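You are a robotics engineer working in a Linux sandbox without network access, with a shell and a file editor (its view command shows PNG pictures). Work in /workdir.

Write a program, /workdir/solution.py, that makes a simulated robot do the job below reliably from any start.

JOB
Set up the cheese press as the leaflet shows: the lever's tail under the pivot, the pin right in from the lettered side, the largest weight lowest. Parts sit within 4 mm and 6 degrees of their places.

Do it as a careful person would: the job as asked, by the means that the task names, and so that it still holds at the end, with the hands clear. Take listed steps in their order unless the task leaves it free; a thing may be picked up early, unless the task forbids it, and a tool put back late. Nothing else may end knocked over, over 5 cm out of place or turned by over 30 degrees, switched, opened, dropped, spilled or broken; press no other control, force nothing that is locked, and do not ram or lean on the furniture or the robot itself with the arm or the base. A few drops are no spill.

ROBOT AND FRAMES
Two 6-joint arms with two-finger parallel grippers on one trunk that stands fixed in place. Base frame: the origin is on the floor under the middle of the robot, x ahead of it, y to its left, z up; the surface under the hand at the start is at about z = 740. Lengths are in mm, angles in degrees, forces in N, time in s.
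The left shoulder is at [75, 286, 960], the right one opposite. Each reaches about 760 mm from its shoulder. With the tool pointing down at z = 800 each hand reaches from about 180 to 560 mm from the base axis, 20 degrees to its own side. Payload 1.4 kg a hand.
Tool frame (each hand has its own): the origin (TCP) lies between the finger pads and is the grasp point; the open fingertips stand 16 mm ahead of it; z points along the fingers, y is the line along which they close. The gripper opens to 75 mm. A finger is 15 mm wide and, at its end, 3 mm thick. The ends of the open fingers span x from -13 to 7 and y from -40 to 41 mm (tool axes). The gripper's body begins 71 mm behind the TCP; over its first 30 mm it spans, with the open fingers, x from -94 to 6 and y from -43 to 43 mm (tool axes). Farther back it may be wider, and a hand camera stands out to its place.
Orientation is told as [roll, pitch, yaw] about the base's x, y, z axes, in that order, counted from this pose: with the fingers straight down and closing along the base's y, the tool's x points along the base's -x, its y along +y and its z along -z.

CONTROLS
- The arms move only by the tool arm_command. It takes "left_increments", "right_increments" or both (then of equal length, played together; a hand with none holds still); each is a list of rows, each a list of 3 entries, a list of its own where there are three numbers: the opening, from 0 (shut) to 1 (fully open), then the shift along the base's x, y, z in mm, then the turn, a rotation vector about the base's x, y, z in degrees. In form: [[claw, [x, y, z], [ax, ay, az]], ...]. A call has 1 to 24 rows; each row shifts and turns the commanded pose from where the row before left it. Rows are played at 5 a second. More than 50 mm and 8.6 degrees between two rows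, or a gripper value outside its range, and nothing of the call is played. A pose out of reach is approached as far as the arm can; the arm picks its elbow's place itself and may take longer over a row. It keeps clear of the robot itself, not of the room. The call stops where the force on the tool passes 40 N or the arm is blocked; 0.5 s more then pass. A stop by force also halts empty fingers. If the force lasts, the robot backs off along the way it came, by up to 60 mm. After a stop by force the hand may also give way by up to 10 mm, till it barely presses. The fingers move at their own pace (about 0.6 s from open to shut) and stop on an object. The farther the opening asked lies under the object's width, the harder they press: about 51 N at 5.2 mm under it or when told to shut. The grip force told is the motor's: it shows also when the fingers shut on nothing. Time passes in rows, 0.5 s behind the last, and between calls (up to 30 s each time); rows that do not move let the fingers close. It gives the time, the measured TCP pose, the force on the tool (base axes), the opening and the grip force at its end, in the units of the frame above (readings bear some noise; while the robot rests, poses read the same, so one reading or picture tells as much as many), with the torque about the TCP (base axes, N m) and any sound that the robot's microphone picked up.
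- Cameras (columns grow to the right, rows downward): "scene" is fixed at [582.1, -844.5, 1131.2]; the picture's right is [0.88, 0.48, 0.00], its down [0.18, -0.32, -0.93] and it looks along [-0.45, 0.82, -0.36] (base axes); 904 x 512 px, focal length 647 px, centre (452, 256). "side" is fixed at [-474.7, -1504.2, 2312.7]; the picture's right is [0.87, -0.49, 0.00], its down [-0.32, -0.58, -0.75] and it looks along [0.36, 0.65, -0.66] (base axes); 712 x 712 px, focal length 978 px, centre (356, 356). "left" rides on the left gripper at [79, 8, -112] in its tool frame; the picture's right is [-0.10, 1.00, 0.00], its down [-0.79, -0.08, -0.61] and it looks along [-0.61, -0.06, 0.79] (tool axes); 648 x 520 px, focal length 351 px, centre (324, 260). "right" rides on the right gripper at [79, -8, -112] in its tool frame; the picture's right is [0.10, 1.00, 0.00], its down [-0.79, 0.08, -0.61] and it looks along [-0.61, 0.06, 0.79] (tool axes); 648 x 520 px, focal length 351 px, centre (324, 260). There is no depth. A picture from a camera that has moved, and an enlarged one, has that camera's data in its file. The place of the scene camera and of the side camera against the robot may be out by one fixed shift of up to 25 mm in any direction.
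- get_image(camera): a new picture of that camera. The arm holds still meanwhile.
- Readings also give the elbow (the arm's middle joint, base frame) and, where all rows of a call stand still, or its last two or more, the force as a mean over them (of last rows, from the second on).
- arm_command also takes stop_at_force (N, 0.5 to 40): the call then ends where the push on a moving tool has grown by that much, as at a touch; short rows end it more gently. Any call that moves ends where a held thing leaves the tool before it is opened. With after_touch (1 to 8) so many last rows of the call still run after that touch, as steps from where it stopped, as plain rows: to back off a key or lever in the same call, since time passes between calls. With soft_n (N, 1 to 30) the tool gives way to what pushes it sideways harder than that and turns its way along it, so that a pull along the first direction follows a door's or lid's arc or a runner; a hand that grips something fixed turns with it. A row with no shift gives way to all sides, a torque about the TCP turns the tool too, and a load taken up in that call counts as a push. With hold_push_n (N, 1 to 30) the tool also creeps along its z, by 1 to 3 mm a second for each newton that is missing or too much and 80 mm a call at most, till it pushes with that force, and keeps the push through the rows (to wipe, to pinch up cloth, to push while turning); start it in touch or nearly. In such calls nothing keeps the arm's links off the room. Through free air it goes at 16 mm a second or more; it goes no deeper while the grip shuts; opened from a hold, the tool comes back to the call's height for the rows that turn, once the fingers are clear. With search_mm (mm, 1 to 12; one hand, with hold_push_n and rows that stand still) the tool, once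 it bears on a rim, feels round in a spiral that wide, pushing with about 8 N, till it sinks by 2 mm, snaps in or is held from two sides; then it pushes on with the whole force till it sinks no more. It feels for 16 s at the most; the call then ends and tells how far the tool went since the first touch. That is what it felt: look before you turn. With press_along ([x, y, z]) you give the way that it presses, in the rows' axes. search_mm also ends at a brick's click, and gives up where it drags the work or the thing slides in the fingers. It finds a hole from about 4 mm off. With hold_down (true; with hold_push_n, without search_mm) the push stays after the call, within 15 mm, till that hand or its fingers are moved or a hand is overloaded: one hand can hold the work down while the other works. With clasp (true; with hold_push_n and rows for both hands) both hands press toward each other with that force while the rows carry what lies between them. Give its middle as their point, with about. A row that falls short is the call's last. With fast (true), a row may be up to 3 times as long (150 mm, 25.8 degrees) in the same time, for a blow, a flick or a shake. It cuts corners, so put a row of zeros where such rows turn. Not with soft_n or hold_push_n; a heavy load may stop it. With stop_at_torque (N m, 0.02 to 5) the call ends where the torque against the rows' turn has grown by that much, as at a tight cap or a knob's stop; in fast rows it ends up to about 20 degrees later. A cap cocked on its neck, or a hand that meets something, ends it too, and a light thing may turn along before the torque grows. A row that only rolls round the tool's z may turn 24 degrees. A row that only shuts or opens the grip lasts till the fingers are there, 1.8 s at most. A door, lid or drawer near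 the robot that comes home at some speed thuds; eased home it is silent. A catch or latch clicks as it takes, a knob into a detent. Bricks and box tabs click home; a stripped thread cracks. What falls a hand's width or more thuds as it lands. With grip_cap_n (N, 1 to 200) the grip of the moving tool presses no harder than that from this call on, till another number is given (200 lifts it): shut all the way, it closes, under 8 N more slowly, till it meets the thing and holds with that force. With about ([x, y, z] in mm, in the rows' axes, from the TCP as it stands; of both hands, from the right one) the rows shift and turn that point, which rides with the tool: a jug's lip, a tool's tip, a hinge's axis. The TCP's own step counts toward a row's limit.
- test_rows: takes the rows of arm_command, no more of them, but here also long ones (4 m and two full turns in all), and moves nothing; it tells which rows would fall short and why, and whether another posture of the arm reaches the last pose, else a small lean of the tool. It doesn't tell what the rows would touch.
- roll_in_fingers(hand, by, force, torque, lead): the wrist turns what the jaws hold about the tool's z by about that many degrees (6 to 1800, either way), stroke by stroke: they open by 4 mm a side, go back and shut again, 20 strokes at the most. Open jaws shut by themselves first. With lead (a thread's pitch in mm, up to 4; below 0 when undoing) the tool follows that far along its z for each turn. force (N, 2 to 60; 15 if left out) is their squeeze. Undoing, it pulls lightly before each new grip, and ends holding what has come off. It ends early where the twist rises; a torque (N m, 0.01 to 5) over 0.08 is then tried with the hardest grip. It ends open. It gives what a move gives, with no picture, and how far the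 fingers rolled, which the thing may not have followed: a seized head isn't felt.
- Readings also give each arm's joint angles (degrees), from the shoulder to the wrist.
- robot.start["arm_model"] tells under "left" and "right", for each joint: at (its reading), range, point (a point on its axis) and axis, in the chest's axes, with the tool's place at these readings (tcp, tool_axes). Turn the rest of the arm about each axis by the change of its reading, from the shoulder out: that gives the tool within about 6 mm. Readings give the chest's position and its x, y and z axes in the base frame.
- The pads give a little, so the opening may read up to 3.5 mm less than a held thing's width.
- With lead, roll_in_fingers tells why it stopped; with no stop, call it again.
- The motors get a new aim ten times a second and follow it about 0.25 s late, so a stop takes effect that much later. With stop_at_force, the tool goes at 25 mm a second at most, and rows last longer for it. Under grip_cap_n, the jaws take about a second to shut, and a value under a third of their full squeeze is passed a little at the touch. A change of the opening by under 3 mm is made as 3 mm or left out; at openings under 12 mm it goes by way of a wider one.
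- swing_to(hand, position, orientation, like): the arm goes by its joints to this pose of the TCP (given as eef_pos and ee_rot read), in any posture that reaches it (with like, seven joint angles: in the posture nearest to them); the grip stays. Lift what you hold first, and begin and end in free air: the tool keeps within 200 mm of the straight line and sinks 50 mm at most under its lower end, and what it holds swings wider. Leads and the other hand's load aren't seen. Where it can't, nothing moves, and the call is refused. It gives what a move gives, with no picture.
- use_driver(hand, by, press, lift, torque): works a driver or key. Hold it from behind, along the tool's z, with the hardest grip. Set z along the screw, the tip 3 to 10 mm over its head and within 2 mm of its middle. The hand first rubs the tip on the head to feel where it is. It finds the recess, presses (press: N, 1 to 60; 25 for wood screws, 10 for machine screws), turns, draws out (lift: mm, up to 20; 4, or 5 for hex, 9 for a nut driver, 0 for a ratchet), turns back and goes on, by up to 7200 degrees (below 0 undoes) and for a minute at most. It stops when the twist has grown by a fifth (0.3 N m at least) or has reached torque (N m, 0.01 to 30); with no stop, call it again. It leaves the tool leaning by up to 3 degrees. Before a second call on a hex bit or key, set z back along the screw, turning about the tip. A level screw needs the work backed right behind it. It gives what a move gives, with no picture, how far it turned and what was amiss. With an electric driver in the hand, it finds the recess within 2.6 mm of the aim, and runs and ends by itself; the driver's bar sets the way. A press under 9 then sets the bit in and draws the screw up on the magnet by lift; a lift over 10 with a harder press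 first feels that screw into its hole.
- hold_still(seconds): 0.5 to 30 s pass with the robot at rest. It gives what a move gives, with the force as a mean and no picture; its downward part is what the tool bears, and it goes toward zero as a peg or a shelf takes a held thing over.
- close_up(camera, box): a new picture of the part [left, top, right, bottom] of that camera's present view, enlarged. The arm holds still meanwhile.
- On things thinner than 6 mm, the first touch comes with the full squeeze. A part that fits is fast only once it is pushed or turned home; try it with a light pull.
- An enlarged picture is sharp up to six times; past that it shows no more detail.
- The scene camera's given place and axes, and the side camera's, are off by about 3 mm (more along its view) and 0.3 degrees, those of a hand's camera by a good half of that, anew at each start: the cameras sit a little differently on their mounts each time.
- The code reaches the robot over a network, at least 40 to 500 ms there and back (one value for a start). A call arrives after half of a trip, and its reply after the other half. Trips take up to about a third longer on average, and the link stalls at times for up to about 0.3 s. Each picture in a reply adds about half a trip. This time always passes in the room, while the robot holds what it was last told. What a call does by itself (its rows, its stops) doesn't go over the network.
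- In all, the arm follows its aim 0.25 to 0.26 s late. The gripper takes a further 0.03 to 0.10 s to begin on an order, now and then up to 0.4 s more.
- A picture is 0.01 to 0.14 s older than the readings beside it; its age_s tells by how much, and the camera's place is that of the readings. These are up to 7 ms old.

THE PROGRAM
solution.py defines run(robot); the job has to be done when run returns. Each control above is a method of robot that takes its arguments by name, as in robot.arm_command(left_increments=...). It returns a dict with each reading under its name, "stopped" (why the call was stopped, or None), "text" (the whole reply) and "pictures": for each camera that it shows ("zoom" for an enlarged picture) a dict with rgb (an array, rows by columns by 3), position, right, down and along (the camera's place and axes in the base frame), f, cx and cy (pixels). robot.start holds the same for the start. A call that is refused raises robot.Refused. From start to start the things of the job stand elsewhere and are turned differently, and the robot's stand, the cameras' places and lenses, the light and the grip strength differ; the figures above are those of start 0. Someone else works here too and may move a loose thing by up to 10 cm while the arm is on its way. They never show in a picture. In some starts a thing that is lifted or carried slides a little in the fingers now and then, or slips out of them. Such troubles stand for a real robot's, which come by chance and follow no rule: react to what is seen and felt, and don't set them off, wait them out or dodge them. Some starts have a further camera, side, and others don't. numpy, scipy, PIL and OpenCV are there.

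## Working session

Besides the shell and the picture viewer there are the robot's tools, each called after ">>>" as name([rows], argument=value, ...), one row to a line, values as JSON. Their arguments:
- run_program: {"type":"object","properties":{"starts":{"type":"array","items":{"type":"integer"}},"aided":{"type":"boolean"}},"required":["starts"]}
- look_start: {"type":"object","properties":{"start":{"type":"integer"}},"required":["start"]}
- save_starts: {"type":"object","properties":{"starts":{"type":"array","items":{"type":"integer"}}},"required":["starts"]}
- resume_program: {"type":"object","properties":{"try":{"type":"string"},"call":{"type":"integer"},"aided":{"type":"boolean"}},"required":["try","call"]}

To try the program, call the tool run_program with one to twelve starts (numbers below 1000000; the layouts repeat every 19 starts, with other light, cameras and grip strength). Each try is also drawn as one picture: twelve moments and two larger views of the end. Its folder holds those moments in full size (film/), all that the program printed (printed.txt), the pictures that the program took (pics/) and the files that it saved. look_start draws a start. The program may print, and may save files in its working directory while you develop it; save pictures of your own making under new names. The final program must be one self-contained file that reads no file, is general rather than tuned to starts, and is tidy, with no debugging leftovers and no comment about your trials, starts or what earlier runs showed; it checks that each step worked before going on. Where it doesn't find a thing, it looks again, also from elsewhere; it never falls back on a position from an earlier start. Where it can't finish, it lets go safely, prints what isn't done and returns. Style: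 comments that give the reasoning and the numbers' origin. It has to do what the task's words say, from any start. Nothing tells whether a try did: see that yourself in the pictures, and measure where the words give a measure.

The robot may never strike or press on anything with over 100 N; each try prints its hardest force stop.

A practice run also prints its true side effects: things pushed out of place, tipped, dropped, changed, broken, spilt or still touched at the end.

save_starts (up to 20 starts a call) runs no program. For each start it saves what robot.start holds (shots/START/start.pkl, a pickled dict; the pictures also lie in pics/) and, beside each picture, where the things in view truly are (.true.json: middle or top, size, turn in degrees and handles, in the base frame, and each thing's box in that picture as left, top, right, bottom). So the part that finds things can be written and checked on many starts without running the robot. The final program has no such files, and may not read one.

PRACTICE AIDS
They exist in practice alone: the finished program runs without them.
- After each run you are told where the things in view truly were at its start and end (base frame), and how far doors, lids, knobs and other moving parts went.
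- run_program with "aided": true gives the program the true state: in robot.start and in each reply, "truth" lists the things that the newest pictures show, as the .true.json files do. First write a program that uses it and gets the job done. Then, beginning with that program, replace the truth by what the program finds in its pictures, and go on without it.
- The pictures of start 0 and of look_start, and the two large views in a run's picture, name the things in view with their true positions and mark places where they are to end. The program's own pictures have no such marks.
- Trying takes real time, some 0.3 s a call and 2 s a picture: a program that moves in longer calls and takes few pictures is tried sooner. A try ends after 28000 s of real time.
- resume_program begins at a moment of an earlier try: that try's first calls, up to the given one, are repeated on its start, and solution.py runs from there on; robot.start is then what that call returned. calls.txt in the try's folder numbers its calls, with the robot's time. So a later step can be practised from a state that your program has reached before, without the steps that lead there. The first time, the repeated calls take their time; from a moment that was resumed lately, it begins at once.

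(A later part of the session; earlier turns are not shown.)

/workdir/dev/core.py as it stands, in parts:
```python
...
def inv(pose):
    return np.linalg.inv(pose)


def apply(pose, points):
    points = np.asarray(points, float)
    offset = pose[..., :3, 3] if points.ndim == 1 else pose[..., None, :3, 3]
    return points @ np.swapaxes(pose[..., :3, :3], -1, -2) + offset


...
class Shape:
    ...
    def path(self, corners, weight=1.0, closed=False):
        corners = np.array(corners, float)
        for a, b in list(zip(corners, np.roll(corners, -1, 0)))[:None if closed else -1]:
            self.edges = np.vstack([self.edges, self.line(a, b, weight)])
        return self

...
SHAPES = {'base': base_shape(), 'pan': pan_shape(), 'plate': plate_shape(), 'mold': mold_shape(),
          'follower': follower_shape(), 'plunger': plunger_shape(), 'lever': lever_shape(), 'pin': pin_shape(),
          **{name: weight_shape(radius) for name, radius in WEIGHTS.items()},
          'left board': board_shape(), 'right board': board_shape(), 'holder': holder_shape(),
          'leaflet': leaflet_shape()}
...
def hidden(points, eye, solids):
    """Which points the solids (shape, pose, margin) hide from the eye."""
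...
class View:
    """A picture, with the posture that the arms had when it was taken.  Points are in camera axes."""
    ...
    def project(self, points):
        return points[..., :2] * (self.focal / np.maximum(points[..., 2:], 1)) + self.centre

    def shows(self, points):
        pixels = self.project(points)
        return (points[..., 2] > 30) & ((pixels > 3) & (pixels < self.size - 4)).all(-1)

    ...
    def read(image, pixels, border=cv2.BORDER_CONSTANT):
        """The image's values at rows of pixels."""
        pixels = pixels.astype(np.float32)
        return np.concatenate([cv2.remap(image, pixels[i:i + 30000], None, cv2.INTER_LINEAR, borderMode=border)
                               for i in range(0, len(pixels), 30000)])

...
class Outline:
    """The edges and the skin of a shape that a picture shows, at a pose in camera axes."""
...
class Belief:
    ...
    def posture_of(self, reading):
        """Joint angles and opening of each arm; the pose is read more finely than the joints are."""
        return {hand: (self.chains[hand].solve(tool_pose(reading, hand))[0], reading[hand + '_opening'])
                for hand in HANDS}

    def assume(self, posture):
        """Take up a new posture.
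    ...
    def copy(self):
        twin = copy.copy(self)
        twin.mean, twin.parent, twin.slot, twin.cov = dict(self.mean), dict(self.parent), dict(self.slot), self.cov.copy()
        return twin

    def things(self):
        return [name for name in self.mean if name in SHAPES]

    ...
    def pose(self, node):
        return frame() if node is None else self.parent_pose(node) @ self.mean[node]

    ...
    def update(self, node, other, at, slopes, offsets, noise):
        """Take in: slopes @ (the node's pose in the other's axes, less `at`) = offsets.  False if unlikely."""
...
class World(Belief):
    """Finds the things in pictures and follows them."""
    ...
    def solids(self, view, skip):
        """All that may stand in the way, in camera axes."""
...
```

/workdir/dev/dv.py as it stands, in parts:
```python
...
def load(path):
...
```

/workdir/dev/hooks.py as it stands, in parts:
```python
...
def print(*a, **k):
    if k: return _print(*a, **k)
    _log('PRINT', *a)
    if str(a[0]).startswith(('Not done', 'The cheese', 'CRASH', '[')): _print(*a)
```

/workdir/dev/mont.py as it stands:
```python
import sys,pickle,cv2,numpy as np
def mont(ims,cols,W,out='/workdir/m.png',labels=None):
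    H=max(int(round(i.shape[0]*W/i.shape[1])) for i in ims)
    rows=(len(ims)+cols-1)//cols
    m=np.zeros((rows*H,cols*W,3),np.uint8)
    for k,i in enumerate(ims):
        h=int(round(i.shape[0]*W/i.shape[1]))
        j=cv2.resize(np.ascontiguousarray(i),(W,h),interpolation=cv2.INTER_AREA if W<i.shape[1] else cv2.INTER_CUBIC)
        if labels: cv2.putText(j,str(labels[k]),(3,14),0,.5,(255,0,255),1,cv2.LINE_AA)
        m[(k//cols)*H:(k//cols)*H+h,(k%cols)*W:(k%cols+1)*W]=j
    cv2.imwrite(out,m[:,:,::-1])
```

>>> run_program(starts=[100,101,102,103,104,105,106,107,108,109,110,111], aided=true)

```text
start 100: the program ran to its end; ended at 58 s after 24 calls; force stops 0; side effects: none; picture: runs/025_start100/film.png
truly, at the start (base frame, mm): cheese press base middle [446.0, 39.0, 832.0], turned -1.0 degrees; whey pan middle [371.0, 383.0, 759.0], turned -93.0 degrees; draining plate middle [504.0, 275.0, 757.0], turned 174.0 degrees; cheese mold middle [325.0, -166.0, 784.0], turned -12.0 degrees; curd follower middle [485.0, -155.0, 768.0], turned -90.0 degrees; forked plunger middle [570.0, -155.0, 788.0], turned -90.0 degrees; press lever middle [452.0, 494.0, 787.0], turned -3.0 degrees; plunger pin middle [357.0, -267.0, 759.0], turned -90.0 degrees; large iron weight middle [435.0, -267.0, 757.0], turned -90.0 degrees; medium iron weight middle [505.0, -267.0, 757.0], turned -90.0 degrees; small iron weight middle [584.0, -277.0, 757.0], turned -49.0 degrees; cheese press parts board middle [455.0, -205.0, 752.0], turned -90.0 degrees; blue t-shirt middle [635.0, -466.0, 768.0], its own corners (two of the hem, then the upper outer ends) [[572.0, -448.0, 742.0], [601.0, -535.0, 742.0], [631.0, -562.0, 741.0], [591.0, -384.0,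 741.0]], the middle of its top edge [735.0, -487.0, 742.0], 20% lying open
truly, at the end (base frame, mm): cheese press base middle [446.0, 39.0, 832.0], turned -1.0 degrees; whey pan middle [371.0, 383.0, 759.0], turned -93.0 degrees; draining plate middle [504.0, 275.0, 757.0], turned 174.0 degrees; cheese mold middle [325.0, -166.0, 784.0], turned -12.0 degrees; curd follower middle [485.0, -155.0, 768.0], turned -90.0 degrees; forked plunger middle [570.0, -155.0, 788.0], turned -90.0 degrees; press lever middle [452.0, 494.0, 787.0], turned -3.0 degrees; plunger pin middle [357.0, -267.0, 759.0], turned -90.0 degrees; large iron weight middle [435.0, -267.0, 757.0], turned -90.0 degrees; medium iron weight middle [505.0, -267.0, 757.0], turned -90.0 degrees; small iron weight middle [584.0, -277.0, 757.0], turned -49.0 degrees; cheese press parts board middle [448.0, 409.0, 749.0], turned -93.0 degrees; cheese press parts board middle [455.0, -205.0, 752.0], turned -90.0 degrees; blue t-shirt middle [635.0, -466.0, 768.0], its own corners (two of the hem, then the upper outer ends) [[572.0, -448.0, 742.0], [601.0, -535.0, 742.0], [631.0, -562.0, 741.0], [591.0, -384.0, 741.0]], the middle of its top edge [735.0, -487.0, 742.0], 20% lying open

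start 101: the program ran to its end; ended at 56 s after 24 calls; force stops 0; side effects: none; picture: runs/025_start101/film.png
truly, at the start (base frame, mm): cheese press base middle [437.0, 53.0, 832.0], turned -169.0 degrees; whey pan middle [369.0, 322.0, 759.0], turned -71.0 degrees; draining plate middle [522.0, 290.0, 760.0], turned 1.0 degrees; cheese mold middle [370.0, -210.0, 784.0], turned -90.0 degrees; curd follower middle [484.0, -188.0, 768.0], turned -111.0 degrees; forked plunger middle [570.0, -205.0, 788.0], turned -90.0 degrees; press lever middle [425.0, 454.0, 787.0], turned 5.0 degrees; plunger pin middle [357.0, -317.0, 759.0], turned -90.0 degrees; large iron weight middle [435.0, -317.0, 757.0], turned -90.0 degrees; medium iron weight middle [505.0, -317.0, 757.0], turned -90.0 degrees; small iron weight middle [594.0, -329.0, 757.0], turned -177.0 degrees; cheese press parts board middle [455.0, -255.0, 752.0], turned -90.0 degrees; cheese press parts board middle [434.0, 369.0, 749.0], turned -85.0 degrees
truly, at the end (base frame, mm): cheese press base middle [437.0, 53.0, 832.0], turned -169.0 degrees; whey pan middle [369.0, 322.0, 759.0], turned -71.0 degrees; draining plate middle [522.0, 290.0, 760.0], turned 1.0 degrees; cheese mold middle [370.0, -210.0, 784.0], turned -90.0 degrees; curd follower middle [484.0, -188.0, 768.0], turned -111.0 degrees; forked plunger middle [570.0, -205.0, 788.0], turned -90.0 degrees; press lever middle [425.0, 454.0, 787.0], turned 5.0 degrees; plunger pin middle [357.0, -317.0, 759.0], turned -90.0 degrees; large iron weight middle [435.0, -317.0, 757.0], turned -90.0 degrees; medium iron weight middle [505.0, -317.0, 757.0], turned -90.0 degrees; small iron weight middle [594.0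, -329.0, 757.0], turned -177.0 degrees; cheese press parts board middle [434.0, 369.0, 749.0], turned -85.0 degrees; cheese press parts board middle [455.0, -255.0, 752.0], turned -90.0 degrees

start 102: the program ran to its end; ended at 57 s after 25 calls; force stops 0; side effects: none; picture: runs/025_start102/film.png
truly, at the start (base frame, mm): cheese press base middle [357.0, -66.0, 832.0], turned -91.0 degrees; whey pan middle [258.0, 232.0, 759.0], turned -94.0 degrees; draining plate middle [413.0, 221.0, 760.0], turned -94.0 degrees; cheese mold middle [270.0, -310.0, 784.0], turned -90.0 degrees; curd follower middle [408.0, -308.0, 768.0], turned 4.0 degrees; forked plunger middle [487.0, -340.0, 788.0], turned -137.0 degrees; press lever middle [341.0, 341.0, 787.0], turned -4.0 degrees; plunger pin middle [257.0, -417.0, 759.0], turned -90.0 degrees; large iron weight middle [335.0, -417.0, 757.0], turned -90.0 degrees; medium iron weight middle [405.0, -417.0, 757.0], turned -90.0 degrees; small iron weight middle [489.0, -425.0, 757.0], turned 147.0 degrees; cheese press parts board middle [355.0, -355.0, 752.0], turned -90.0 degrees; cheese press parts board middle [335.0, 256.0, 749.0], turned -94.0 degrees; cheese press leaflet middle [625.0, -82.0, 873.0], turned -90.0 degrees; blue t-shirt middle [535.0, -616.0, 768.0], its own corners (two of the hem, then the upper outer ends) [[472.0, -598.0, 742.0], [501.0, -685.0, 742.0], [531.0, -712.0, 741.0], [491.0, -534.0, 741.0]], the middle of its top edge [635.0, -637.0, 742.0], 20% lying open
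truly, at the end (base frame, mm): cheese press base middle [357.0, -66.0, 832.0], turned -91.0 degrees; whey pan middle [258.0, 232.0, 759.0], turned -94.0 degrees; draining plate middle [413.0, 221.0, 760.0], turned -94.0 degrees; cheese mold middle [270.0, -310.0, 784.0], turned -90.0 degrees; curd follower middle [408.0, -308.0, 768.0], turned 4.0 degrees; forked plunger middle [487.0, -340.0, 788.0], turned -137.0 degrees; press lever middle [341.0, 341.0, 787.0], turned -4.0 degrees; plunger pin middle [257.0, -417.0, 759.0], turned -90.0 degrees; large iron weight middle [335.0, -417.0, 757.0], turned -90.0 degrees; medium iron weight middle [405.0, -417.0, 757.0], turned -90.0 degrees; small iron weight middle [489.0, -425.0, 757.0], turned 147.0 degrees; cheese press parts board middle [355.0, -355.0, 752.0], turned -90.0 degrees; cheese press parts board middle [335.0, 256.0, 749.0], turned -94.0 degrees; blue t-shirt middle [535.0, -616.0, 768.0], its own corners (two of the hem, then the upper outer ends) [[472.0, -598.0, 742.0], [501.0, -685.0, 742.0], [531.0, -712.0, 741.0], [491.0, -534.0, 741.0]], the middle of its top edge [635.0, -637.0, 742.0], 20% lying open

start 103: the program ran to its end; ended at 53 s after 25 calls; force stops 0; side effects: none; picture: runs/025_start103/film.png
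truly, at the start (base frame, mm): cheese press base middle [384.0, -50.0, 832.0], turned -90.0 degrees; whey pan middle [267.0, 232.0, 759.0], turned -85.0 degrees; draining plate middle [422.0, 245.0, 760.0], turned -85.0 degrees; cheese mold middle [238.0, -304.0, 784.0], turned -137.0 degrees; curd follower middle [385.0, -305.0, 768.0], turned -90.0 degrees; forked plunger middle [482.0, -355.0, 788.0], turned -55.0 degrees; press lever middle [332.0, 353.0, 787.0], turned 5.0 degrees; plunger pin middle [257.0, -417.0, 759.0], turned -90.0 degrees; large iron weight middle [335.0, -417.0, 757.0], turned -90.0 degrees; medium iron weight middle [405.0, -417.0, 757.0], turned -90.0 degrees; small iron weight middle [478.0, -432.0, 757.0], turned 165.0 degrees; cheese press parts board middle [355.0, -355.0, 752.0], turned -90.0 degrees; cheese press parts board middle [340.0, 268.0, 749.0], turned -85.0 degrees; cheese press leaflet middle [629.0, -38.0, 873.0], turned -93.0 degrees
truly, at the end (base frame, mm): cheese press base middle [384.0, -50.0, 832.0], turned -90.0 degrees; whey pan middle [267.0, 232.0, 759.0], turned -85.0 degrees; draining plate middle [422.0, 245.0, 760.0], turned -85.0 degrees; cheese mold middle [238.0, -304.0, 784.0], turned -137.0 degrees; curd follower middle [385.0, -305.0, 768.0], turned -90.0 degrees; forked plunger middle [482.0, -355.0, 788.0], turned -55.0 degrees; press lever middle [332.0, 353.0, 787.0], turned 5.0 degrees; plunger pin middle [257.0, -417.0, 759.0], turned -90.0 degrees; large iron weight middle [335.0, -417.0, 757.0], turned -90.0 degrees; medium iron weight middle [405.0, -417.0, 757.0], turned -90.0 degrees; small iron weight middle [478.0, -432.0, 757.0], turned 165.0 degrees; cheese press parts board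 middle [355.0, -355.0, 752.0], turned -90.0 degrees; cheese press parts board middle [340.0, 268.0, 749.0], turned -85.0 degrees; blue t-shirt middle [535.0, -616.0, 768.0], its own corners (two of the hem, then the upper outer ends) [[472.0, -598.0, 742.0], [501.0, -685.0, 742.0], [531.0, -712.0, 741.0], [491.0, -534.0, 741.0]], the middle of its top edge [635.0, -637.0, 742.0], 20% lying open

start 104: the program ran to its end; ended at 54 s after 24 calls; force stops 0; side effects: none; picture: runs/025_start104/film.png
truly, at the start (base frame, mm): cheese press base middle [430.0, -45.0, 832.0], turned -87.0 degrees; whey pan middle [322.0, 238.0, 759.0], turned -91.0 degrees; draining plate middle [477.0, 236.0, 760.0], turned -91.0 degrees; cheese mold middle [320.0, -310.0, 784.0], turned -90.0 degrees; curd follower middle [435.0, -305.0, 768.0], turned -90.0 degrees; forked plunger middle [528.0, -335.0, 788.0], turned 19.0 degrees; press lever middle [398.0, 352.0, 787.0], turned -1.0 degrees; plunger pin middle [307.0, -417.0, 759.0], turned -90.0 degrees; large iron weight middle [385.0, -417.0, 757.0], turned -90.0 degrees; medium iron weight middle [457.0, -404.0, 757.0], turned 77.0 degrees; small iron weight middle [528.0, -413.0, 757.0], turned -94.0 degrees; cheese press parts board middle [405.0, -355.0, 752.0], turned -90.0 degrees; cheese press parts board middle [398.0, 267.0, 749.0], turned -91.0 degrees; cheese press leaflet middle [684.0, -80.0, 873.0], turned -95.0 degrees
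truly, at the end (base frame, mm): cheese press base middle [430.0, -45.0, 832.0], turned -87.0 degrees; whey pan middle [322.0, 238.0, 759.0], turned -91.0 degrees; draining plate middle [477.0, 236.0, 760.0], turned -91.0 degrees; cheese mold middle [320.0, -310.0, 784.0], turned -90.0 degrees; curd follower middle [435.0, -305.0, 768.0], turned -90.0 degrees; forked plunger middle [528.0, -335.0, 788.0], turned 19.0 degrees; press lever middle [398.0, 352.0, 787.0], turned -1.0 degrees; plunger pin middle [307.0, -417.0, 759.0], turned -90.0 degrees; large iron weight middle [385.0, -417.0, 757.0], turned -90.0 degrees; medium iron weight middle [457.0, -404.0, 757.0], turned 77.0 degrees; small iron weight middle [528.0, -413.0, 757.0], turned -94.0 degrees; cheese press parts board middle [405.0, -355.0, 752.0], turned -90.0 degrees; cheese press parts board middle [398.0, 267.0, 749.0], turned -91.0 degrees; blue t-shirt middle [585.0, -616.0, 768.0], its own corners (two of the hem, then the upper outer ends) [[522.0, -598.0, 742.0], [551.0, -685.0, 742.0], [581.0, -712.0, 741.0], [541.0, -534.0, 741.0]], the middle of its top edge [685.0, -637.0, 742.0], 20% lying open

start 105: the program ran to its end; ended at 54 s after 24 calls; force stops 0; side effects: none; picture: runs/025_start105/film.png
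truly, at the start (base frame, mm): cheese press base middle [437.0, 97.0, 832.0], turned 5.0 degrees; whey pan middle [362.0, 285.0, 759.0], turned -90.0 degrees; draining plate middle [518.0, 328.0, 760.0], turned -85.0 degrees; cheese mold middle [333.0, -193.0, 784.0], turned -60.0 degrees; curd follower middle [485.0, -205.0, 768.0], turned -90.0 degrees; forked plunger middle [570.0, -205.0, 788.0], turned -90.0 degrees; press lever middle [428.0, 435.0, 787.0], turned 5.0 degrees; plunger pin middle [357.0, -317.0, 759.0], turned -90.0 degrees; large iron weight middle [435.0, -317.0, 757.0], turned -90.0 degrees; medium iron weight middle [505.0, -317.0, 757.0], turned -90.0 degrees; small iron weight middle [595.0, -269.0, 757.0], turned 168.0 degrees; cheese press parts board middle [436.0, 351.0, 749.0], turned -85.0 degrees; cheese press parts board middle [455.0, -255.0, 752.0], turned -90.0 degrees; blue t-shirt middle [635.0, -516.0, 768.0], its own corners (two of the hem, then the upper outer ends) [[572.0, -498.0, 742.0], [601.0, -585.0, 742.0], [631.0, -612.0, 741.0], [591.0, -433.0, 741.0]], the middle of its top edge [735.0, -537.0, 742.0], 20% lying open; cheese press leaflet middle [720.0, 13.0, 873.0], turned -90.0 degrees
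truly, at the end (base frame, mm): cheese press base middle [437.0, 97.0, 832.0], turned 5.0 degrees; whey pan middle [362.0, 285.0, 759.0], turned -90.0 degrees; draining plate middle [518.0, 328.0, 760.0], turned -85.0 degrees; cheese mold middle [333.0, -193.0, 784.0], turned -60.0 degrees; curd follower middle [485.0, -205.0, 768.0], turned -90.0 degrees; forked plunger middle [570.0, -205.0, 788.0], turned -90.0 degrees; press lever middle [428.0, 435.0, 787.0], turned 5.0 degrees; plunger pin middle [357.0, -317.0, 759.0], turned -90.0 degrees; large iron weight middle [435.0, -317.0, 757.0], turned -90.0 degrees; medium iron weight middle [505.0, -317.0, 757.0], turned -90.0 degrees; small iron weight middle [595.0, -269.0, 757.0], turned 168.0 degrees; cheese press parts board middle [436.0, 351.0, 749.0], turned -85.0 degrees; cheese press parts board middle [455.0, -255.0, 752.0], turned -90.0 degrees; blue t-shirt middle [635.0, -516.0, 768.0], its own corners (two of the hem, then the upper outer ends) [[572.0, -498.0, 742.0], [601.0, -585.0, 742.0], [631.0, -612.0, 741.0], [591.0, -433.0, 741.0]], the middle of its top edge [735.0, -537.0, 742.0], 20% lying open

start 106: the program ran to its end; ended at 54 s after 25 calls; force stops 0; side effects: none; picture: runs/025_start106/film.png
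truly, at the start (base frame, mm): cheese press base middle [385.0, -99.0, 832.0], turned -178.0 degrees; whey pan middle [300.0, 162.0, 759.0], turned -18.0 degrees; draining plate middle [457.0, 193.0, 760.0], turned -91.0 degrees; cheese mold middle [296.0, -289.0, 784.0], turned 139.0 degrees; curd follower middle [435.0, -305.0, 768.0], turned -90.0 degrees; forked plunger middle [545.0, -354.0, 788.0], turned 57.0 degrees; press lever middle [377.0, 309.0, 787.0], turned -1.0 degrees; plunger pin middle [307.0, -417.0, 759.0], turned -90.0 degrees; large iron weight middle [385.0, -417.0, 757.0], turned -90.0 degrees; medium iron weight middle [455.0, -417.0, 757.0], turned -90.0 degrees; small iron weight middle [548.0, -417.0, 757.0], turned -93.0 degrees; cheese press parts board middle [377.0, 224.0, 749.0], turned -91.0 degrees; cheese press parts board middle [405.0, -355.0, 752.0], turned -90.0 degrees; blue t-shirt middle [585.0, -616.0, 768.0], its own corners (two of the hem, then the upper outer ends) [[522.0, -598.0, 742.0], [551.0, -685.0, 742.0], [581.0, -712.0, 741.0], [541.0, -534.0, 741.0]], the middle of its top edge [685.0, -637.0, 742.0], 20% lying open
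truly, at the end (base frame, mm): cheese press base middle [385.0, -99.0, 832.0], turned -178.0 degrees; whey pan middle [300.0, 162.0, 759.0], turned -18.0 degrees; draining plate middle [457.0, 193.0, 760.0], turned -91.0 degrees; cheese mold middle [296.0, -289.0, 784.0], turned 139.0 degrees; curd follower middle [435.0, -305.0, 768.0], turned -90.0 degrees; forked plunger middle [545.0, -354.0, 788.0], turned 57.0 degrees; press lever middle [377.0, 309.0, 787.0], turned -1.0 degrees; plunger pin middle [307.0, -417.0, 759.0], turned -90.0 degrees; large iron weight middle [385.0, -417.0, 757.0], turned -90.0 degrees; medium iron weight middle [455.0, -417.0, 757.0], turned -90.0 degrees; small iron weight middle [548.0, -417.0, 757.0], turned -93.0 degrees; cheese press parts board middle [405.0, -355.0, 752.0], turned -90.0 degrees; cheese press parts board middle [377.0, 224.0, 749.0], turned -91.0 degrees; blue t-shirt middle [585.0, -616.0, 768.0], its own corners (two of the hem, then the upper outer ends) [[522.0, -598.0, 742.0], [551.0, -685.0, 742.0], [581.0, -712.0, 741.0], [541.0, -534.0, 741.0]], the middle of its top edge [685.0, -637.0, 742.0], 20% lying open

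start 107: the program ran to its end; ended at 57 s after 24 calls; force stops 0; side effects: none; picture: runs/025_start107/film.png
truly, at the start (base frame, mm): cheese press base middle [528.0, 50.0, 832.0], turned -87.0 degrees; whey pan middle [416.0, 322.0, 759.0], turned -89.0 degrees; draining plate middle [571.0, 325.0, 760.0], turned -89.0 degrees; cheese mold middle [389.0, -215.0, 784.0], turned 19.0 degrees; curd follower middle [535.0, -205.0, 768.0], turned -90.0 degrees; forked plunger middle [628.0, -234.0, 788.0], turned -104.0 degrees; press lever middle [488.0, 438.0, 787.0], turned 1.0 degrees; plunger pin middle [407.0, -317.0, 759.0], turned -90.0 degrees; large iron weight middle [485.0, -317.0, 757.0], turned -90.0 degrees; medium iron weight middle [555.0, -317.0, 757.0], turned -90.0 degrees; small iron weight middle [615.0, -317.0, 757.0], turned -90.0 degrees; cheese press parts board middle [491.0, 353.0, 749.0], turned -89.0 degrees; cheese press parts board middle [505.0, -255.0, 752.0], turned -90.0 degrees
truly, at the end (base frame, mm): cheese press base middle [528.0, 50.0, 832.0], turned -87.0 degrees; whey pan middle [416.0, 322.0, 759.0], turned -89.0 degrees; draining plate middle [571.0, 325.0, 760.0], turned -89.0 degrees; cheese mold middle [389.0, -215.0, 784.0], turned 19.0 degrees; curd follower middle [535.0, -205.0, 768.0], turned -90.0 degrees; forked plunger middle [628.0, -234.0, 788.0], turned -104.0 degrees; press lever middle [488.0, 438.0, 787.0], turned 1.0 degrees; plunger pin middle [407.0, -317.0, 759.0], turned -90.0 degrees; large iron weight middle [485.0, -317.0, 757.0], turned -90.0 degrees; medium iron weight middle [555.0, -317.0, 757.0], turned -90.0 degrees; small iron weight middle [615.0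, -317.0, 757.0], turned -90.0 degrees; cheese press parts board middle [491.0, 353.0, 749.0], turned -89.0 degrees; cheese press parts board middle [505.0, -255.0, 752.0], turned -90.0 degrees

start 108: the program ran to its end; ended at 57 s after 24 calls; force stops 0; side effects: none; picture: runs/025_start108/film.png
truly, at the start (base frame, mm): cheese press base middle [483.0, 60.0, 832.0], turned -92.0 degrees; whey pan middle [364.0, 305.0, 759.0], turned 88.0 degrees; draining plate middle [516.0, 323.0, 760.0], turned 176.0 degrees; cheese mold middle [369.0, -217.0, 784.0], turned -88.0 degrees; curd follower middle [488.0, -196.0, 768.0], turned 7.0 degrees; forked plunger middle [569.0, -203.0, 788.0], turned -88.0 degrees; press lever middle [446.0, 442.0, 787.0], turned 1.0 degrees; plunger pin middle [361.0, -324.0, 759.0], turned -88.0 degrees; large iron weight middle [439.0, -321.0, 757.0], turned -88.0 degrees; medium iron weight middle [509.0, -318.0, 757.0], turned -88.0 degrees; small iron weight middle [602.0, -259.0, 757.0], turned 46.0 degrees; cheese press parts board middle [448.0, 357.0, 749.0], turned -89.0 degrees; cheese press parts board middle [456.0, -258.0, 752.0], turned -88.0 degrees; blue t-shirt middle [635.0, -516.0, 768.0], its own corners (two of the hem, then the upper outer ends) [[572.0, -498.0, 742.0], [601.0, -585.0, 742.0], [631.0, -612.0, 741.0], [591.0, -434.0, 741.0]], the middle of its top edge [735.0, -537.0, 742.0], 20% lying open
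truly, at the end (base frame, mm): cheese press base middle [483.0, 60.0, 832.0], turned -92.0 degrees; whey pan middle [364.0, 305.0, 759.0], turned 88.0 degrees; draining plate middle [516.0, 323.0, 760.0], turned 176.0 degrees; cheese mold middle [369.0, -217.0, 784.0], turned -88.0 degrees; curd follower middle [488.0, -196.0, 768.0], turned 7.0 degrees; forked plunger middle [569.0, -203.0, 788.0], turned -88.0 degrees; press lever middle [446.0, 442.0, 787.0], turned 1.0 degrees; plunger pin middle [361.0, -324.0, 759.0], turned -88.0 degrees; large iron weight middle [439.0, -321.0, 757.0], turned -88.0 degrees; medium iron weight middle [509.0, -318.0, 757.0], turned -88.0 degrees; small iron weight middle [602.0, -259.0, 757.0], turned 46.0 degrees; cheese press parts board middle [448.0, 357.0, 749.0], turned -89.0 degrees; cheese press parts board middle [456.0, -258.0, 752.0], turned -88.0 degrees

start 109: the program ran to its end; ended at 54 s after 25 calls; force stops 0; side effects: none; picture: runs/025_start109/film.png
truly, at the start (base frame, mm): cheese press base middle [402.0, -55.0, 832.0], turned -92.0 degrees; whey pan middle [318.0, 230.0, 759.0], turned -135.0 degrees; draining plate middle [481.0, 238.0, 760.0], turned -90.0 degrees; cheese mold middle [315.0, -315.0, 784.0], turned -86.0 degrees; curd follower middle [429.0, -302.0, 768.0], turned -86.0 degrees; forked plunger middle [514.0, -297.0, 788.0], turned -86.0 degrees; press lever middle [400.0, 353.0, 787.0], turned 0.0 degrees; plunger pin middle [309.0, -423.0, 759.0], turned -86.0 degrees; large iron weight middle [387.0, -417.0, 757.0], turned -86.0 degrees; medium iron weight middle [457.0, -413.0, 757.0], turned -86.0 degrees; small iron weight middle [541.0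, -385.0, 757.0], turned -124.0 degrees; cheese press parts board middle [403.0, -354.0, 752.0], turned -86.0 degrees; cheese press parts board middle [401.0, 268.0, 749.0], turned -90.0 degrees; blue t-shirt middle [585.0, -616.0, 768.0], its own corners (two of the hem, then the upper outer ends) [[522.0, -598.0, 742.0], [551.0, -685.0, 742.0], [581.0, -712.0, 741.0], [541.0, -534.0, 741.0]], the middle of its top edge [685.0, -637.0, 742.0], 20% lying open; cheese press leaflet middle [684.0, -43.0, 873.0], turned -88.0 degrees
truly, at the end (base frame, mm): cheese press base middle [402.0, -55.0, 832.0], turned -92.0 degrees; whey pan middle [318.0, 230.0, 759.0], turned -135.0 degrees; draining plate middle [481.0, 238.0, 760.0], turned -90.0 degrees; cheese mold middle [315.0, -315.0, 784.0], turned -86.0 degrees; curd follower middle [429.0, -302.0, 768.0], turned -86.0 degrees; forked plunger middle [514.0, -297.0, 788.0], turned -86.0 degrees; press lever middle [400.0, 353.0, 787.0], turned 0.0 degrees; plunger pin middle [309.0, -423.0, 759.0], turned -86.0 degrees; large iron weight middle [387.0, -417.0, 757.0], turned -86.0 degrees; medium iron weight middle [457.0, -413.0, 757.0], turned -86.0 degrees; small iron weight middle [541.0, -385.0, 757.0], turned -124.0 degrees; cheese press parts board middle [403.0, -354.0, 752.0], turned -86.0 degrees; cheese press parts board middle [401.0, 268.0, 749.0], turned -90.0 degrees

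start 110: the program ran to its end; ended at 47 s after 24 calls; force stops 0; side effects: none; picture: runs/025_start110/film.png
truly, at the start (base frame, mm): cheese press base middle [528.0, -115.0, 832.0], turned -90.0 degrees; whey pan middle [415.0, 179.0, 759.0], turned -88.0 degrees; draining plate middle [571.0, 160.0, 760.0], turned -19.0 degrees; cheese mold middle [420.0, -360.0, 784.0], turned -90.0 degrees; curd follower middle [535.0, -355.0, 768.0], turned -90.0 degrees; forked plunger middle [620.0, -355.0, 788.0], turned -90.0 degrees; press lever middle [486.0, 296.0, 787.0], turned 2.0 degrees; plunger pin middle [407.0, -467.0, 759.0], turned -90.0 degrees; large iron weight middle [485.0, -467.0, 757.0], turned -90.0 degrees; medium iron weight middle [555.0, -467.0, 757.0], turned -90.0 degrees; small iron weight middle [615.0, -425.0, 757.0], turned 165.0 degrees; cheese press parts board middle [489.0, 211.0, 749.0], turned -88.0 degrees; cheese press parts board middle [505.0, -405.0, 752.0], turned -90.0 degrees
truly, at the end (base frame, mm): cheese press base middle [528.0, -115.0, 832.0], turned -90.0 degrees; whey pan middle [415.0, 179.0, 759.0], turned -88.0 degrees; draining plate middle [571.0, 160.0, 760.0], turned -19.0 degrees; cheese mold middle [420.0, -360.0, 784.0], turned -90.0 degrees; curd follower middle [535.0, -355.0, 768.0], turned -90.0 degrees; forked plunger middle [620.0, -355.0, 788.0], turned -90.0 degrees; press lever middle [486.0, 296.0, 787.0], turned 2.0 degrees; plunger pin middle [407.0, -467.0, 759.0], turned -90.0 degrees; large iron weight middle [485.0, -467.0, 757.0], turned -90.0 degrees; medium iron weight middle [555.0, -467.0, 757.0], turned -90.0 degrees; small iron weight middle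 [615.0, -425.0, 757.0], turned 165.0 degrees; cheese press parts board middle [505.0, -405.0, 752.0], turned -90.0 degrees; cheese press parts board middle [489.0, 211.0, 749.0], turned -88.0 degrees

start 111: the program ran to its end; ended at 51 s after 25 calls; force stops 0; side effects: none; picture: runs/025_start111/film.png
truly, at the start (base frame, mm): cheese press base middle [428.0, -58.0, 832.0], turned -93.0 degrees; whey pan middle [370.0, 221.0, 759.0], turned -84.0 degrees; draining plate middle [524.0, 236.0, 760.0], turned -84.0 degrees; cheese mold middle [341.0, -303.0, 784.0], turned -142.0 degrees; curd follower middle [485.0, -305.0, 768.0], turned -90.0 degrees; forked plunger middle [601.0, -335.0, 788.0], turned -43.0 degrees; press lever middle [432.0, 343.0, 787.0], turned 6.0 degrees; plunger pin middle [357.0, -417.0, 759.0], turned -90.0 degrees; large iron weight middle [435.0, -417.0, 757.0], turned -90.0 degrees; medium iron weight middle [505.0, -417.0, 757.0], turned -90.0 degrees; small iron weight middle [598.0, -407.0, 757.0], turned 173.0 degrees; cheese press parts board middle [442.0, 258.0, 749.0], turned -84.0 degrees; cheese press parts board middle [455.0, -355.0, 752.0], turned -90.0 degrees
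truly, at the end (base frame, mm): cheese press base middle [428.0, -58.0, 832.0], turned -93.0 degrees; whey pan middle [370.0, 221.0, 759.0], turned -84.0 degrees; draining plate middle [524.0, 236.0, 760.0], turned -84.0 degrees; cheese mold middle [341.0, -303.0, 784.0], turned -142.0 degrees; curd follower middle [485.0, -305.0, 768.0], turned -90.0 degrees; forked plunger middle [601.0, -335.0, 788.0], turned -43.0 degrees; press lever middle [432.0, 343.0, 787.0], turned 6.0 degrees; plunger pin middle [357.0, -417.0, 759.0], turned -90.0 degrees; large iron weight middle [435.0, -417.0, 757.0], turned -90.0 degrees; medium iron weight middle [505.0, -417.0, 757.0], turned -90.0 degrees; small iron weight middle [598.0, -407.0, 757.0], turned 173.0 degrees; cheese press parts board middle [455.0, -355.0, 752.0], turned -90.0 degrees; cheese press parts board middle [442.0, 258.0, 749.0], turned -84.0 degrees
```

```bash
cd /workdir; ls runs | sed 's/_start/ /' | awk '{a[$1]=a[$1]" "$2} END{for(k in a) print k, a[k]}' | sort | tail -16; cat src/a_geometry.py | sed -n 1,266p
```

```text
018  9
019  9
020  9
021  0 10 11 2 3 5 6 8
022  0 10 11 12 2 3 5 8
023  0 1 10 12 13 14 15 16 17 2 4 7
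024  22 24 25 27 28 30 31 37
025  100 101 102 103 104 105 106 107 108 109 110 111
"""Set up the lever cheese press in the order of its leaflet.

Every thing has a solid model.  One Kalman filter holds the poses of the things and the errors of
both arms, and corrects them from the edges in each picture.  Grips and ways are searched with the
arm's kinematics and the same models.  Lengths are in mm, angles in degrees; a pose is a 4 x 4 matrix.
"""
import copy
from collections import namedtuple
from contextlib import suppress
from functools import cached_property, lru_cache, partial

import cv2
import numpy as np
from scipy.linalg import block_diag
from scipy.spatial import ConvexHull
from scipy.spatial.transform import Rotation

X, Y, Z = np.eye(3)
ORIGIN = np.zeros(3)
HANDS = {'left': 1, 'right': -1}    # with the sign of their side's y
TABLE = 740.0                       # height of the table top, from the task
DOWN = np.diag([-1.0, 1.0, -1.0])   # tool axes at roll = pitch = yaw = 0, from the task


class Failure(Exception):
    """A step did not work."""


# ---------------------------------------------------------------------------------------- geometry

def rot(vector):
    return Rotation.from_rotvec(vector, degrees=True).as_matrix()


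def rotvec(pose):
    return Rotation.from_matrix(pose[..., :3, :3]).as_rotvec(degrees=True)


def frame(place=(0, 0, 0), turn=(0, 0, 0)):
    """Pose from a place and a rotation vector (or a matrix that is nearly a rotation)."""
    pose, turn = np.eye(4), np.asarray(turn, float)
    pose[:3, :3] = Rotation.from_matrix(turn).as_matrix() if turn.ndim == 2 else rot(turn)
    pose[:3, 3] = place
    return pose


def hinge(point, axis, angles):
    """Poses that turn about a line by each of the angles."""
    k = np.cross(np.eye(3), axis)
    a = np.radians(np.asarray(angles, float))[..., None, None]
    poses = np.zeros(a.shape[:-2] + (4, 4))
    poses[..., :3, :3] = np.eye(3) + np.sin(a) * k + (1 - np.cos(a)) * (k @ k)
    poses[..., :3, 3] = point - poses[..., :3, :3] @ point
    poses[..., 3, 3] = 1
    return poses


def spin(angles):
    return hinge(np.zeros(3), Z, angles)


def inv(pose):
    return np.linalg.inv(pose)


def apply(pose, points):
    points = np.asarray(points, float)
    offset = pose[..., :3, 3] if points.ndim == 1 else pose[..., None, :3, 3]
    return points @ np.swapaxes(pose[..., :3, :3], -1, -2) + offset


def norm(vectors):
    return np.linalg.norm(vectors, axis=-1)


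def unit(vectors):
    vectors = np.asarray(vectors, float)
    return vectors / np.maximum(norm(vectors), 1e-12)[..., None]


def wrap(angles):
    return (angles + 180) % 360 - 180


def angle_about(axis, u, v):
    """Turn about the axis that brings u towards v."""
    sine = np.cross(u, v) @ axis
    return np.degrees(np.arctan2(sine, (u * v).sum(-1) - (u @ axis) * (v @ axis)))


def yaw_of(pose):
    return np.degrees(np.arctan2(pose[1, 0], pose[0, 0]))


def tilt_of(pose):
    return np.degrees(np.arccos(np.clip(pose[2, 2], -1, 1)))


def least_turn(u, v):
    """The smallest rotation that brings direction u onto direction v."""
    axis = unit(np.cross(u, v))
    return rot(axis * angle_about(axis, np.asarray(u, float), np.asarray(v, float)))


def nudged(pose, change):
    """The pose shifted and turned about its own origin, both in its parent's axes."""
    return frame(pose[:3, 3] + change[:3], rot(change[3:]) @ pose[:3, :3])


def difference(a, b):
    """The change that nudges pose a into pose b."""
    return np.r_[b[:3, 3] - a[:3, 3], rotvec(b @ inv(a))]


def between(a, b, share):
    return nudged(a, share * difference(a, b))


def raised(pose, height):
    return frame(Z * height) @ pose


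def twist_map(point, axes):
    """Maps a small shift and turn about a point, in these axes, to a twist about the origin."""
    turn = np.radians(axes)
    return np.block([[axes, np.cross(point, turn.T).T], [np.zeros((3, 3)), turn]])


def spaced(low, high, step):
    return np.linspace(low, high, int(np.ceil(abs(high - low) / step)) + 1)


def circle(radius, z, step):
    a = spaced(0, 2 * np.pi, step / max(radius, step))[:-1]
    return np.c_[radius * np.cos(a), radius * np.sin(a), np.full(len(a), z)]


UPRIGHT, ALONG_X, ALONG_Y = frame(), frame(turn=90 * Y), frame(turn=-90 * X)


class Shape:
    """Solid pieces (they hide and collide), points on their skin, and the edges that show.

    An edge has a weight: 1 for a rim or an outline, less for a crease or a foot in its own shadow.
    """
    FINE = 0.4      # edge points lie this far apart: about a pixel of a hand camera at the fingers
    COARSE = 5.0    # skin points lie this far apart

    def __init__(self):
        self.hulls, self.tubes, self.sides = [], [], []
        self.skin = np.zeros((0, 3))
        self.edges = np.zeros((0, 7))   # point, tangent, weight

    @cached_property
    def middle(self):
        return (self.skin.min(0) + self.skin.max(0)) / 2

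    @cached_property
    def radius(self):
        return norm(self.skin - self.middle).max()

    @cached_property
    def paint(self):
        """Points that have the thing's colour; its foot is lost in what it stands on."""
        return self.skin[self.skin[:, 2] > 2]

    def hull(self, corners):
        self.hulls.append(np.unique(ConvexHull(corners).equations.round(4), axis=0))
        self.skin = np.vstack([self.skin, corners])
        return self

    def box(self, low, high, step=COARSE):
        self.hulls.append(np.c_[np.vstack([-np.eye(3), np.eye(3)]), np.r_[low, np.negative(high)]])
        grid = np.stack(np.meshgrid(*(spaced(a, b, step) for a, b in zip(low, high))), -1).reshape(-1, 3)
        self.skin = np.vstack([self.skin, grid[((grid == low) | (grid == high)).any(1)]])
        return self

    def tube(self, inner, outer, z0, z1, at=UPRIGHT):
        self.tubes.append((inv(at), inner, outer, z0, z1))
        rings = [circle(r, z, self.COARSE) for r in spaced(inner, outer, 2 * self.COARSE) for z in (z0, z1)]
        rings += [circle(outer, z, self.COARSE) for z in spaced(z0, z1, 2 * self.COARSE)[1:-1]]
        self.skin = np.vstack([self.skin, apply(at, np.vstack(rings))])
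        return self

    def path(self, corners, weight=1.0, closed=False):
        corners = np.array(corners, float)
        for a, b in list(zip(corners, np.roll(corners, -1, 0)))[:None if closed else -1]:
            self.edges = np.vstack([self.edges, self.line(a, b, weight)])
        return self

    def ring(self, radius, z, weight=1.0, at=UPRIGHT):
        points = circle(radius, z, self.FINE)
        tangents = unit(np.cross(Z, points)) @ at[:3, :3].T
        self.edges = np.vstack([self.edges, np.c_[apply(at, points), tangents, np.full(len(points), weight)]])
        return self

    def side(self, r0, z0, r1, z1, at=UPRIGHT):
        """The outline of a cylinder or cone, which depends on the eye."""
        self.sides.append((at, r0, z0, r1, z1))
        return self

    def drum(self, inner, outer, z0, z1, foot=0.3, at=UPRIGHT):
        self.tube(inner, outer, z0, z1, at).side(outer, z0, outer, z1, at).ring(outer, z1, 1.0, at)
        return self.ring(outer, z0, foot, at) if foot else self

    def line(self, a, b, weight):
        share = spaced(0, 1, self.FINE / norm(b - a))[1:-1, None]
        return np.c_[a + share * (b - a), np.tile(np.r_[unit(b - a), weight], (len(share), 1))]

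    def edges_from(self, eye):
        edges = [self.edges]
        for at, r0, z0, r1, z1 in self.sides:
            x, y, z = apply(inv(at), eye)
            cosine = (r0 + (r1 - r0) * (z - z0) / (z1 - z0)) / max(np.hypot(x, y), 1e-6)
            if abs(cosine) < 1:
                for a in np.arctan2(y, x) + np.arccos(cosine) * np.array([1, -1]):
                    out = np.array([np.cos(a), np.sin(a), 0])
                    edges.append(self.line(apply(at, r0 * out + z0 * Z), apply(at, r1 * out + z1 * Z), 1.0))
        return np.vstack(edges)

    def hides(self, points, eye, grow=-0.3):
        """Which lines of sight pass through the solid; shrunk a little, it leaves its own edges free."""
        rays, hidden = eye - points, np.zeros(len(points), bool)
        for planes in self.hulls:
            slope = rays @ planes[:, :3].T + 1e-9
            cut = (grow - points @ planes[:, :3].T - planes[:, 3]) / slope
            enter, leave = np.where(slope < 0, cut, 0).max(1), np.where(slope > 0, cut, 1).min(1)
            hidden |= enter.clip(0) < leave.clip(None, 1)
        for into, inner, outer, z0, z1 in self.tubes:
            p, v = apply(into, points), rays @ into[:3, :3].T + 1e-9
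            cuts = (np.array([[z0 - grow], [z1 + grow]]) - p[:, 2]) / v[:, 2]
            enter, leave = cuts.min(0).clip(0), cuts.max(0).clip(None, 1)
            p, v = p[:, :2], v[:, :2]
            nearest = np.clip(-(p * v).sum(1) / (v * v).sum(1), enter, np.maximum(enter, leave))
            radii = norm(p + np.array([nearest, enter, leave])[..., None] * v)
            hidden |= (enter < leave) & (radii[0] < outer + grow) & (radii.max(0) > inner - grow * (inner > 0))
        return hidden

    def distance(self, points):
        """Distance of points from the solid, negative inside (exact for boxes and tubes)."""
        gaps = [points @ planes[:, :3].T + planes[:, 3] for planes in self.hulls]
        for into, inner, outer, z0, z1 in self.tubes:
            p = apply(into, points)
            r = np.hypot(p[:, 0], p[:, 1])
            radial = np.maximum(inner - r, r - outer) if inner else r - outer
            gaps.append(np.c_[radial, np.maximum(z0 - p[:, 2], p[:, 2] - z1)])
        return np.min([norm(g.clip(0)) + g.max(1).clip(None, 0) for g in gaps], 0)


class Balls:
    """A solid made of balls (x, y, z, radius), for the parts of the robot."""

    def __init__(self, balls):
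        self.centres, self.radii = balls[:, :3], balls[:, 3]
        self.middle = self.centres.mean(0)
        self.radius = (norm(self.centres - self.middle) + self.radii).max()

    def hides(self, points, eye, grow):
        rays, offsets = (points - eye)[:, None], self.centres - eye
        share = ((rays * offsets).sum(-1) / (rays * rays).sum(-1)).clip(0, 1)
        return (norm(share[..., None] * rays - offsets) < self.radii + grow).any(1)

    def distance(self, points):
        return (norm(points[:, None] - self.centres) - self.radii).min(1)
```

```bash
cd /workdir/dev; export OMP_NUM_THREADS=1; cat > t73.py <<'E'
"""colour samples of things in survey pictures (runs whose survey was right) -> /tmp/colours.pkl"""
from dv import *
import glob,os
out=[]
runs=[os.path.basename(p) for p in sorted(glob.glob('../runs/02[34]_*')+glob.glob('../runs/021_*'))]
for run in runs:
    if run=='024_start30': continue
    R=[]
    with open(f'/workdir/runs/{run}/rec.pkl','rb') as f:
        while not R or R[-1][0]!='state': R.append(pickle.load(f))
    w=World(R[0][1]); vars(w).update(copy.deepcopy(R[-1][2])); rep=None
    for r in R:
        if r[0]=='call': rep=r[3]
        if r[0]=='pic' and r[1]<=9:
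            p=dict(r[3]); p['rgb']=cv2.imdecode(p['rgb'],-1); v=View(r[2]['camera'],p,w.posture_of(rep)); w.assume(v.posture)
            cam=inv(w.pose(v.camera)); lab=cv2.GaussianBlur(v.lab,(0,0),1); rgb=cv2.GaussianBlur(p['rgb'].astype(np.float32),(0,0),1); d={}
            for n in w.things():
                o=Outline(v,SHAPES[n],cam@w.pose(n),w.solids(v,n),600)
                if len(o.skin)>25: d[n]=v.read(rgb,v.project(o.skin)[None])[0]
            g=np.stack(np.meshgrid(np.arange(200,700,12),np.arange(-600,600,12),740.),-1).reshape(-1,3); g=apply(cam,g); g=g[v.shows(g)]
            g=g[~hidden(g,np.zeros(3),[(s,p_,m+12) for s,p_,m in w.solids(v,None)])]
            if len(g)>20: d['table']=v.read(rgb,v.project(g)[None])[0]
            if 'scene' not in v.camera:
                H,W=rgb.shape[:2]; d['hand']=rgb[int(.83*H):int(.97*H):4,int(.3*W):int(.7*W):4].reshape(-1,3)
            d['all']=rgb[::12,::12].reshape(-1,3)
            out.append((run,r[1],r[2]['camera'],d))
pickle.dump(out,open('/tmp/colours.pkl','wb'))
E
python3 t73.py; cat > t74.py <<'E'
import pickle,numpy as np,cv2
np.set_printoptions(suppress=True,precision=1,linewidth=200)
D=pickle.load(open('/tmp/colours.pkl','rb'))
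lab=lambda c: cv2.cvtColor(np.float32(c)[None]/255,cv2.COLOR_RGB2Lab)[0]
names=['hand','table','mold','pan','leaflet','large weight','small weight','plate','follower','lever','holder','pin','plunger','base','left board','right board']
for n in names:
    M=np.array([np.median(lab(d[n]),0) for r,k,c,d in D if n in d and c!='scene'])
    print('%-13s'%n,len(M),*[np.percentile(M[:,i],[0,5,50,95,100]) for i in range(3)])
print()
for r,k,c,d in D[:45]: print(r,k,c[0],*['%s %s'%(n[:4],np.median(lab(d[n]),0)) for n in ('hand','table','mold','pan','large weight') if n in d])
E
python3 t74.py
```

```text
Traceback (most recent call last):
  File "/workdir/dev/t73.py", line 10, in <module>
    while not R or R[-1][0]!='state': R.append(pickle.load(f))
                                               ~~~~~~~~~~~^^^
EOFError: Ran out of input
Traceback (most recent call last):
  File "/workdir/dev/t74.py", line 3, in <module>
    D=pickle.load(open('/tmp/colours.pkl','rb'))
                  ~~~~^^^^^^^^^^^^^^^^^^^^^^^^^
FileNotFoundError: [Errno 2] No such file or directory: '/tmp/colours.pkl'
```

```bash
cd /workdir/dev; export OMP_NUM_THREADS=1; sed -i "s/if run=='024_start30': continue/if run in('024_start30','021_start8'): continue/" t73.py; python3 t73.py; python3 t74.py
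```

```text
hand          208 [15.8 18.8 31.2 57.9 64.1] [-2.6 -1.5  0.1  1.2  1.9] [-8.5 -4.4 -0.6  1.5  2.5]
table         208 [37.2 46.5 62.6 78.8 83.9] [-9.3 -8.1 -5.9 -0.4  0.5] [-7.1 -3.   1.5  4.5  5.5]
mold          96 [48.9 64.9 79.  89.4 97.8] [-3.7 -2.5 -0.2  1.   1.4] [-4.2  0.4  5.1  8.6 10.9]
pan           110 [35.8 46.3 66.2 86.2 98.7] [-3.8 -2.2 -0.   2.5  3.3] [-7.2 -3.6  1.2  6.   9.8]
leaflet       150 [47.9 62.1 78.1 90.1 98.8] [-2.4 -2.2  0.3  2.4  3.4] [-4.7 -0.6  3.2  6.8  9.2]
large weight  65 [30.3 31.4 40.6 55.7 60.7] [-2.1 -1.   0.9  1.8  2. ] [-4.3 -2.8  0.6  4.3  5.4]
small weight  58 [21.2 26.4 35.1 57.5 78.3] [-6.3 -1.8  0.7  1.8  3.6] [-6.2 -3.5  0.7  9.4 14. ]
plate         100 [27.9 29.9 38.6 51.  60.7] [-2.3  0.5  2.2  4.5  6.8] [-37.8 -32.4 -25.  -20.3 -19. ]
follower      103 [31.3 36.2 47.2 63.6 77.5] [ 5.9  9.5 15.4 19.4 22.2] [ 9.5 13.4 24.7 30.2 32.8]
lever         67 [36.8 39.2 47.1 62.1 66.5] [ 9.7 10.4 13.1 18.2 19.3] [17.1 17.5 21.8 27.8 29. ]
holder        69 [26.1 30.4 43.3 61.3 71.4] [-0.4  7.9 12.2 15.9 16.8] [ 3.9 13.5 23.4 27.9 29.2]Traceback (most recent call last):
  File "/workdir/dev/t74.py", line 8, in <module>
    print('%-13s'%n,len(M),*[np.percentile(M[:,i],[0,5,50,95,100]) for i in range(3)])
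                                           ~^^^^^
IndexError: too many indices for array: array is 1-dimensional, but 2 were indexed
```

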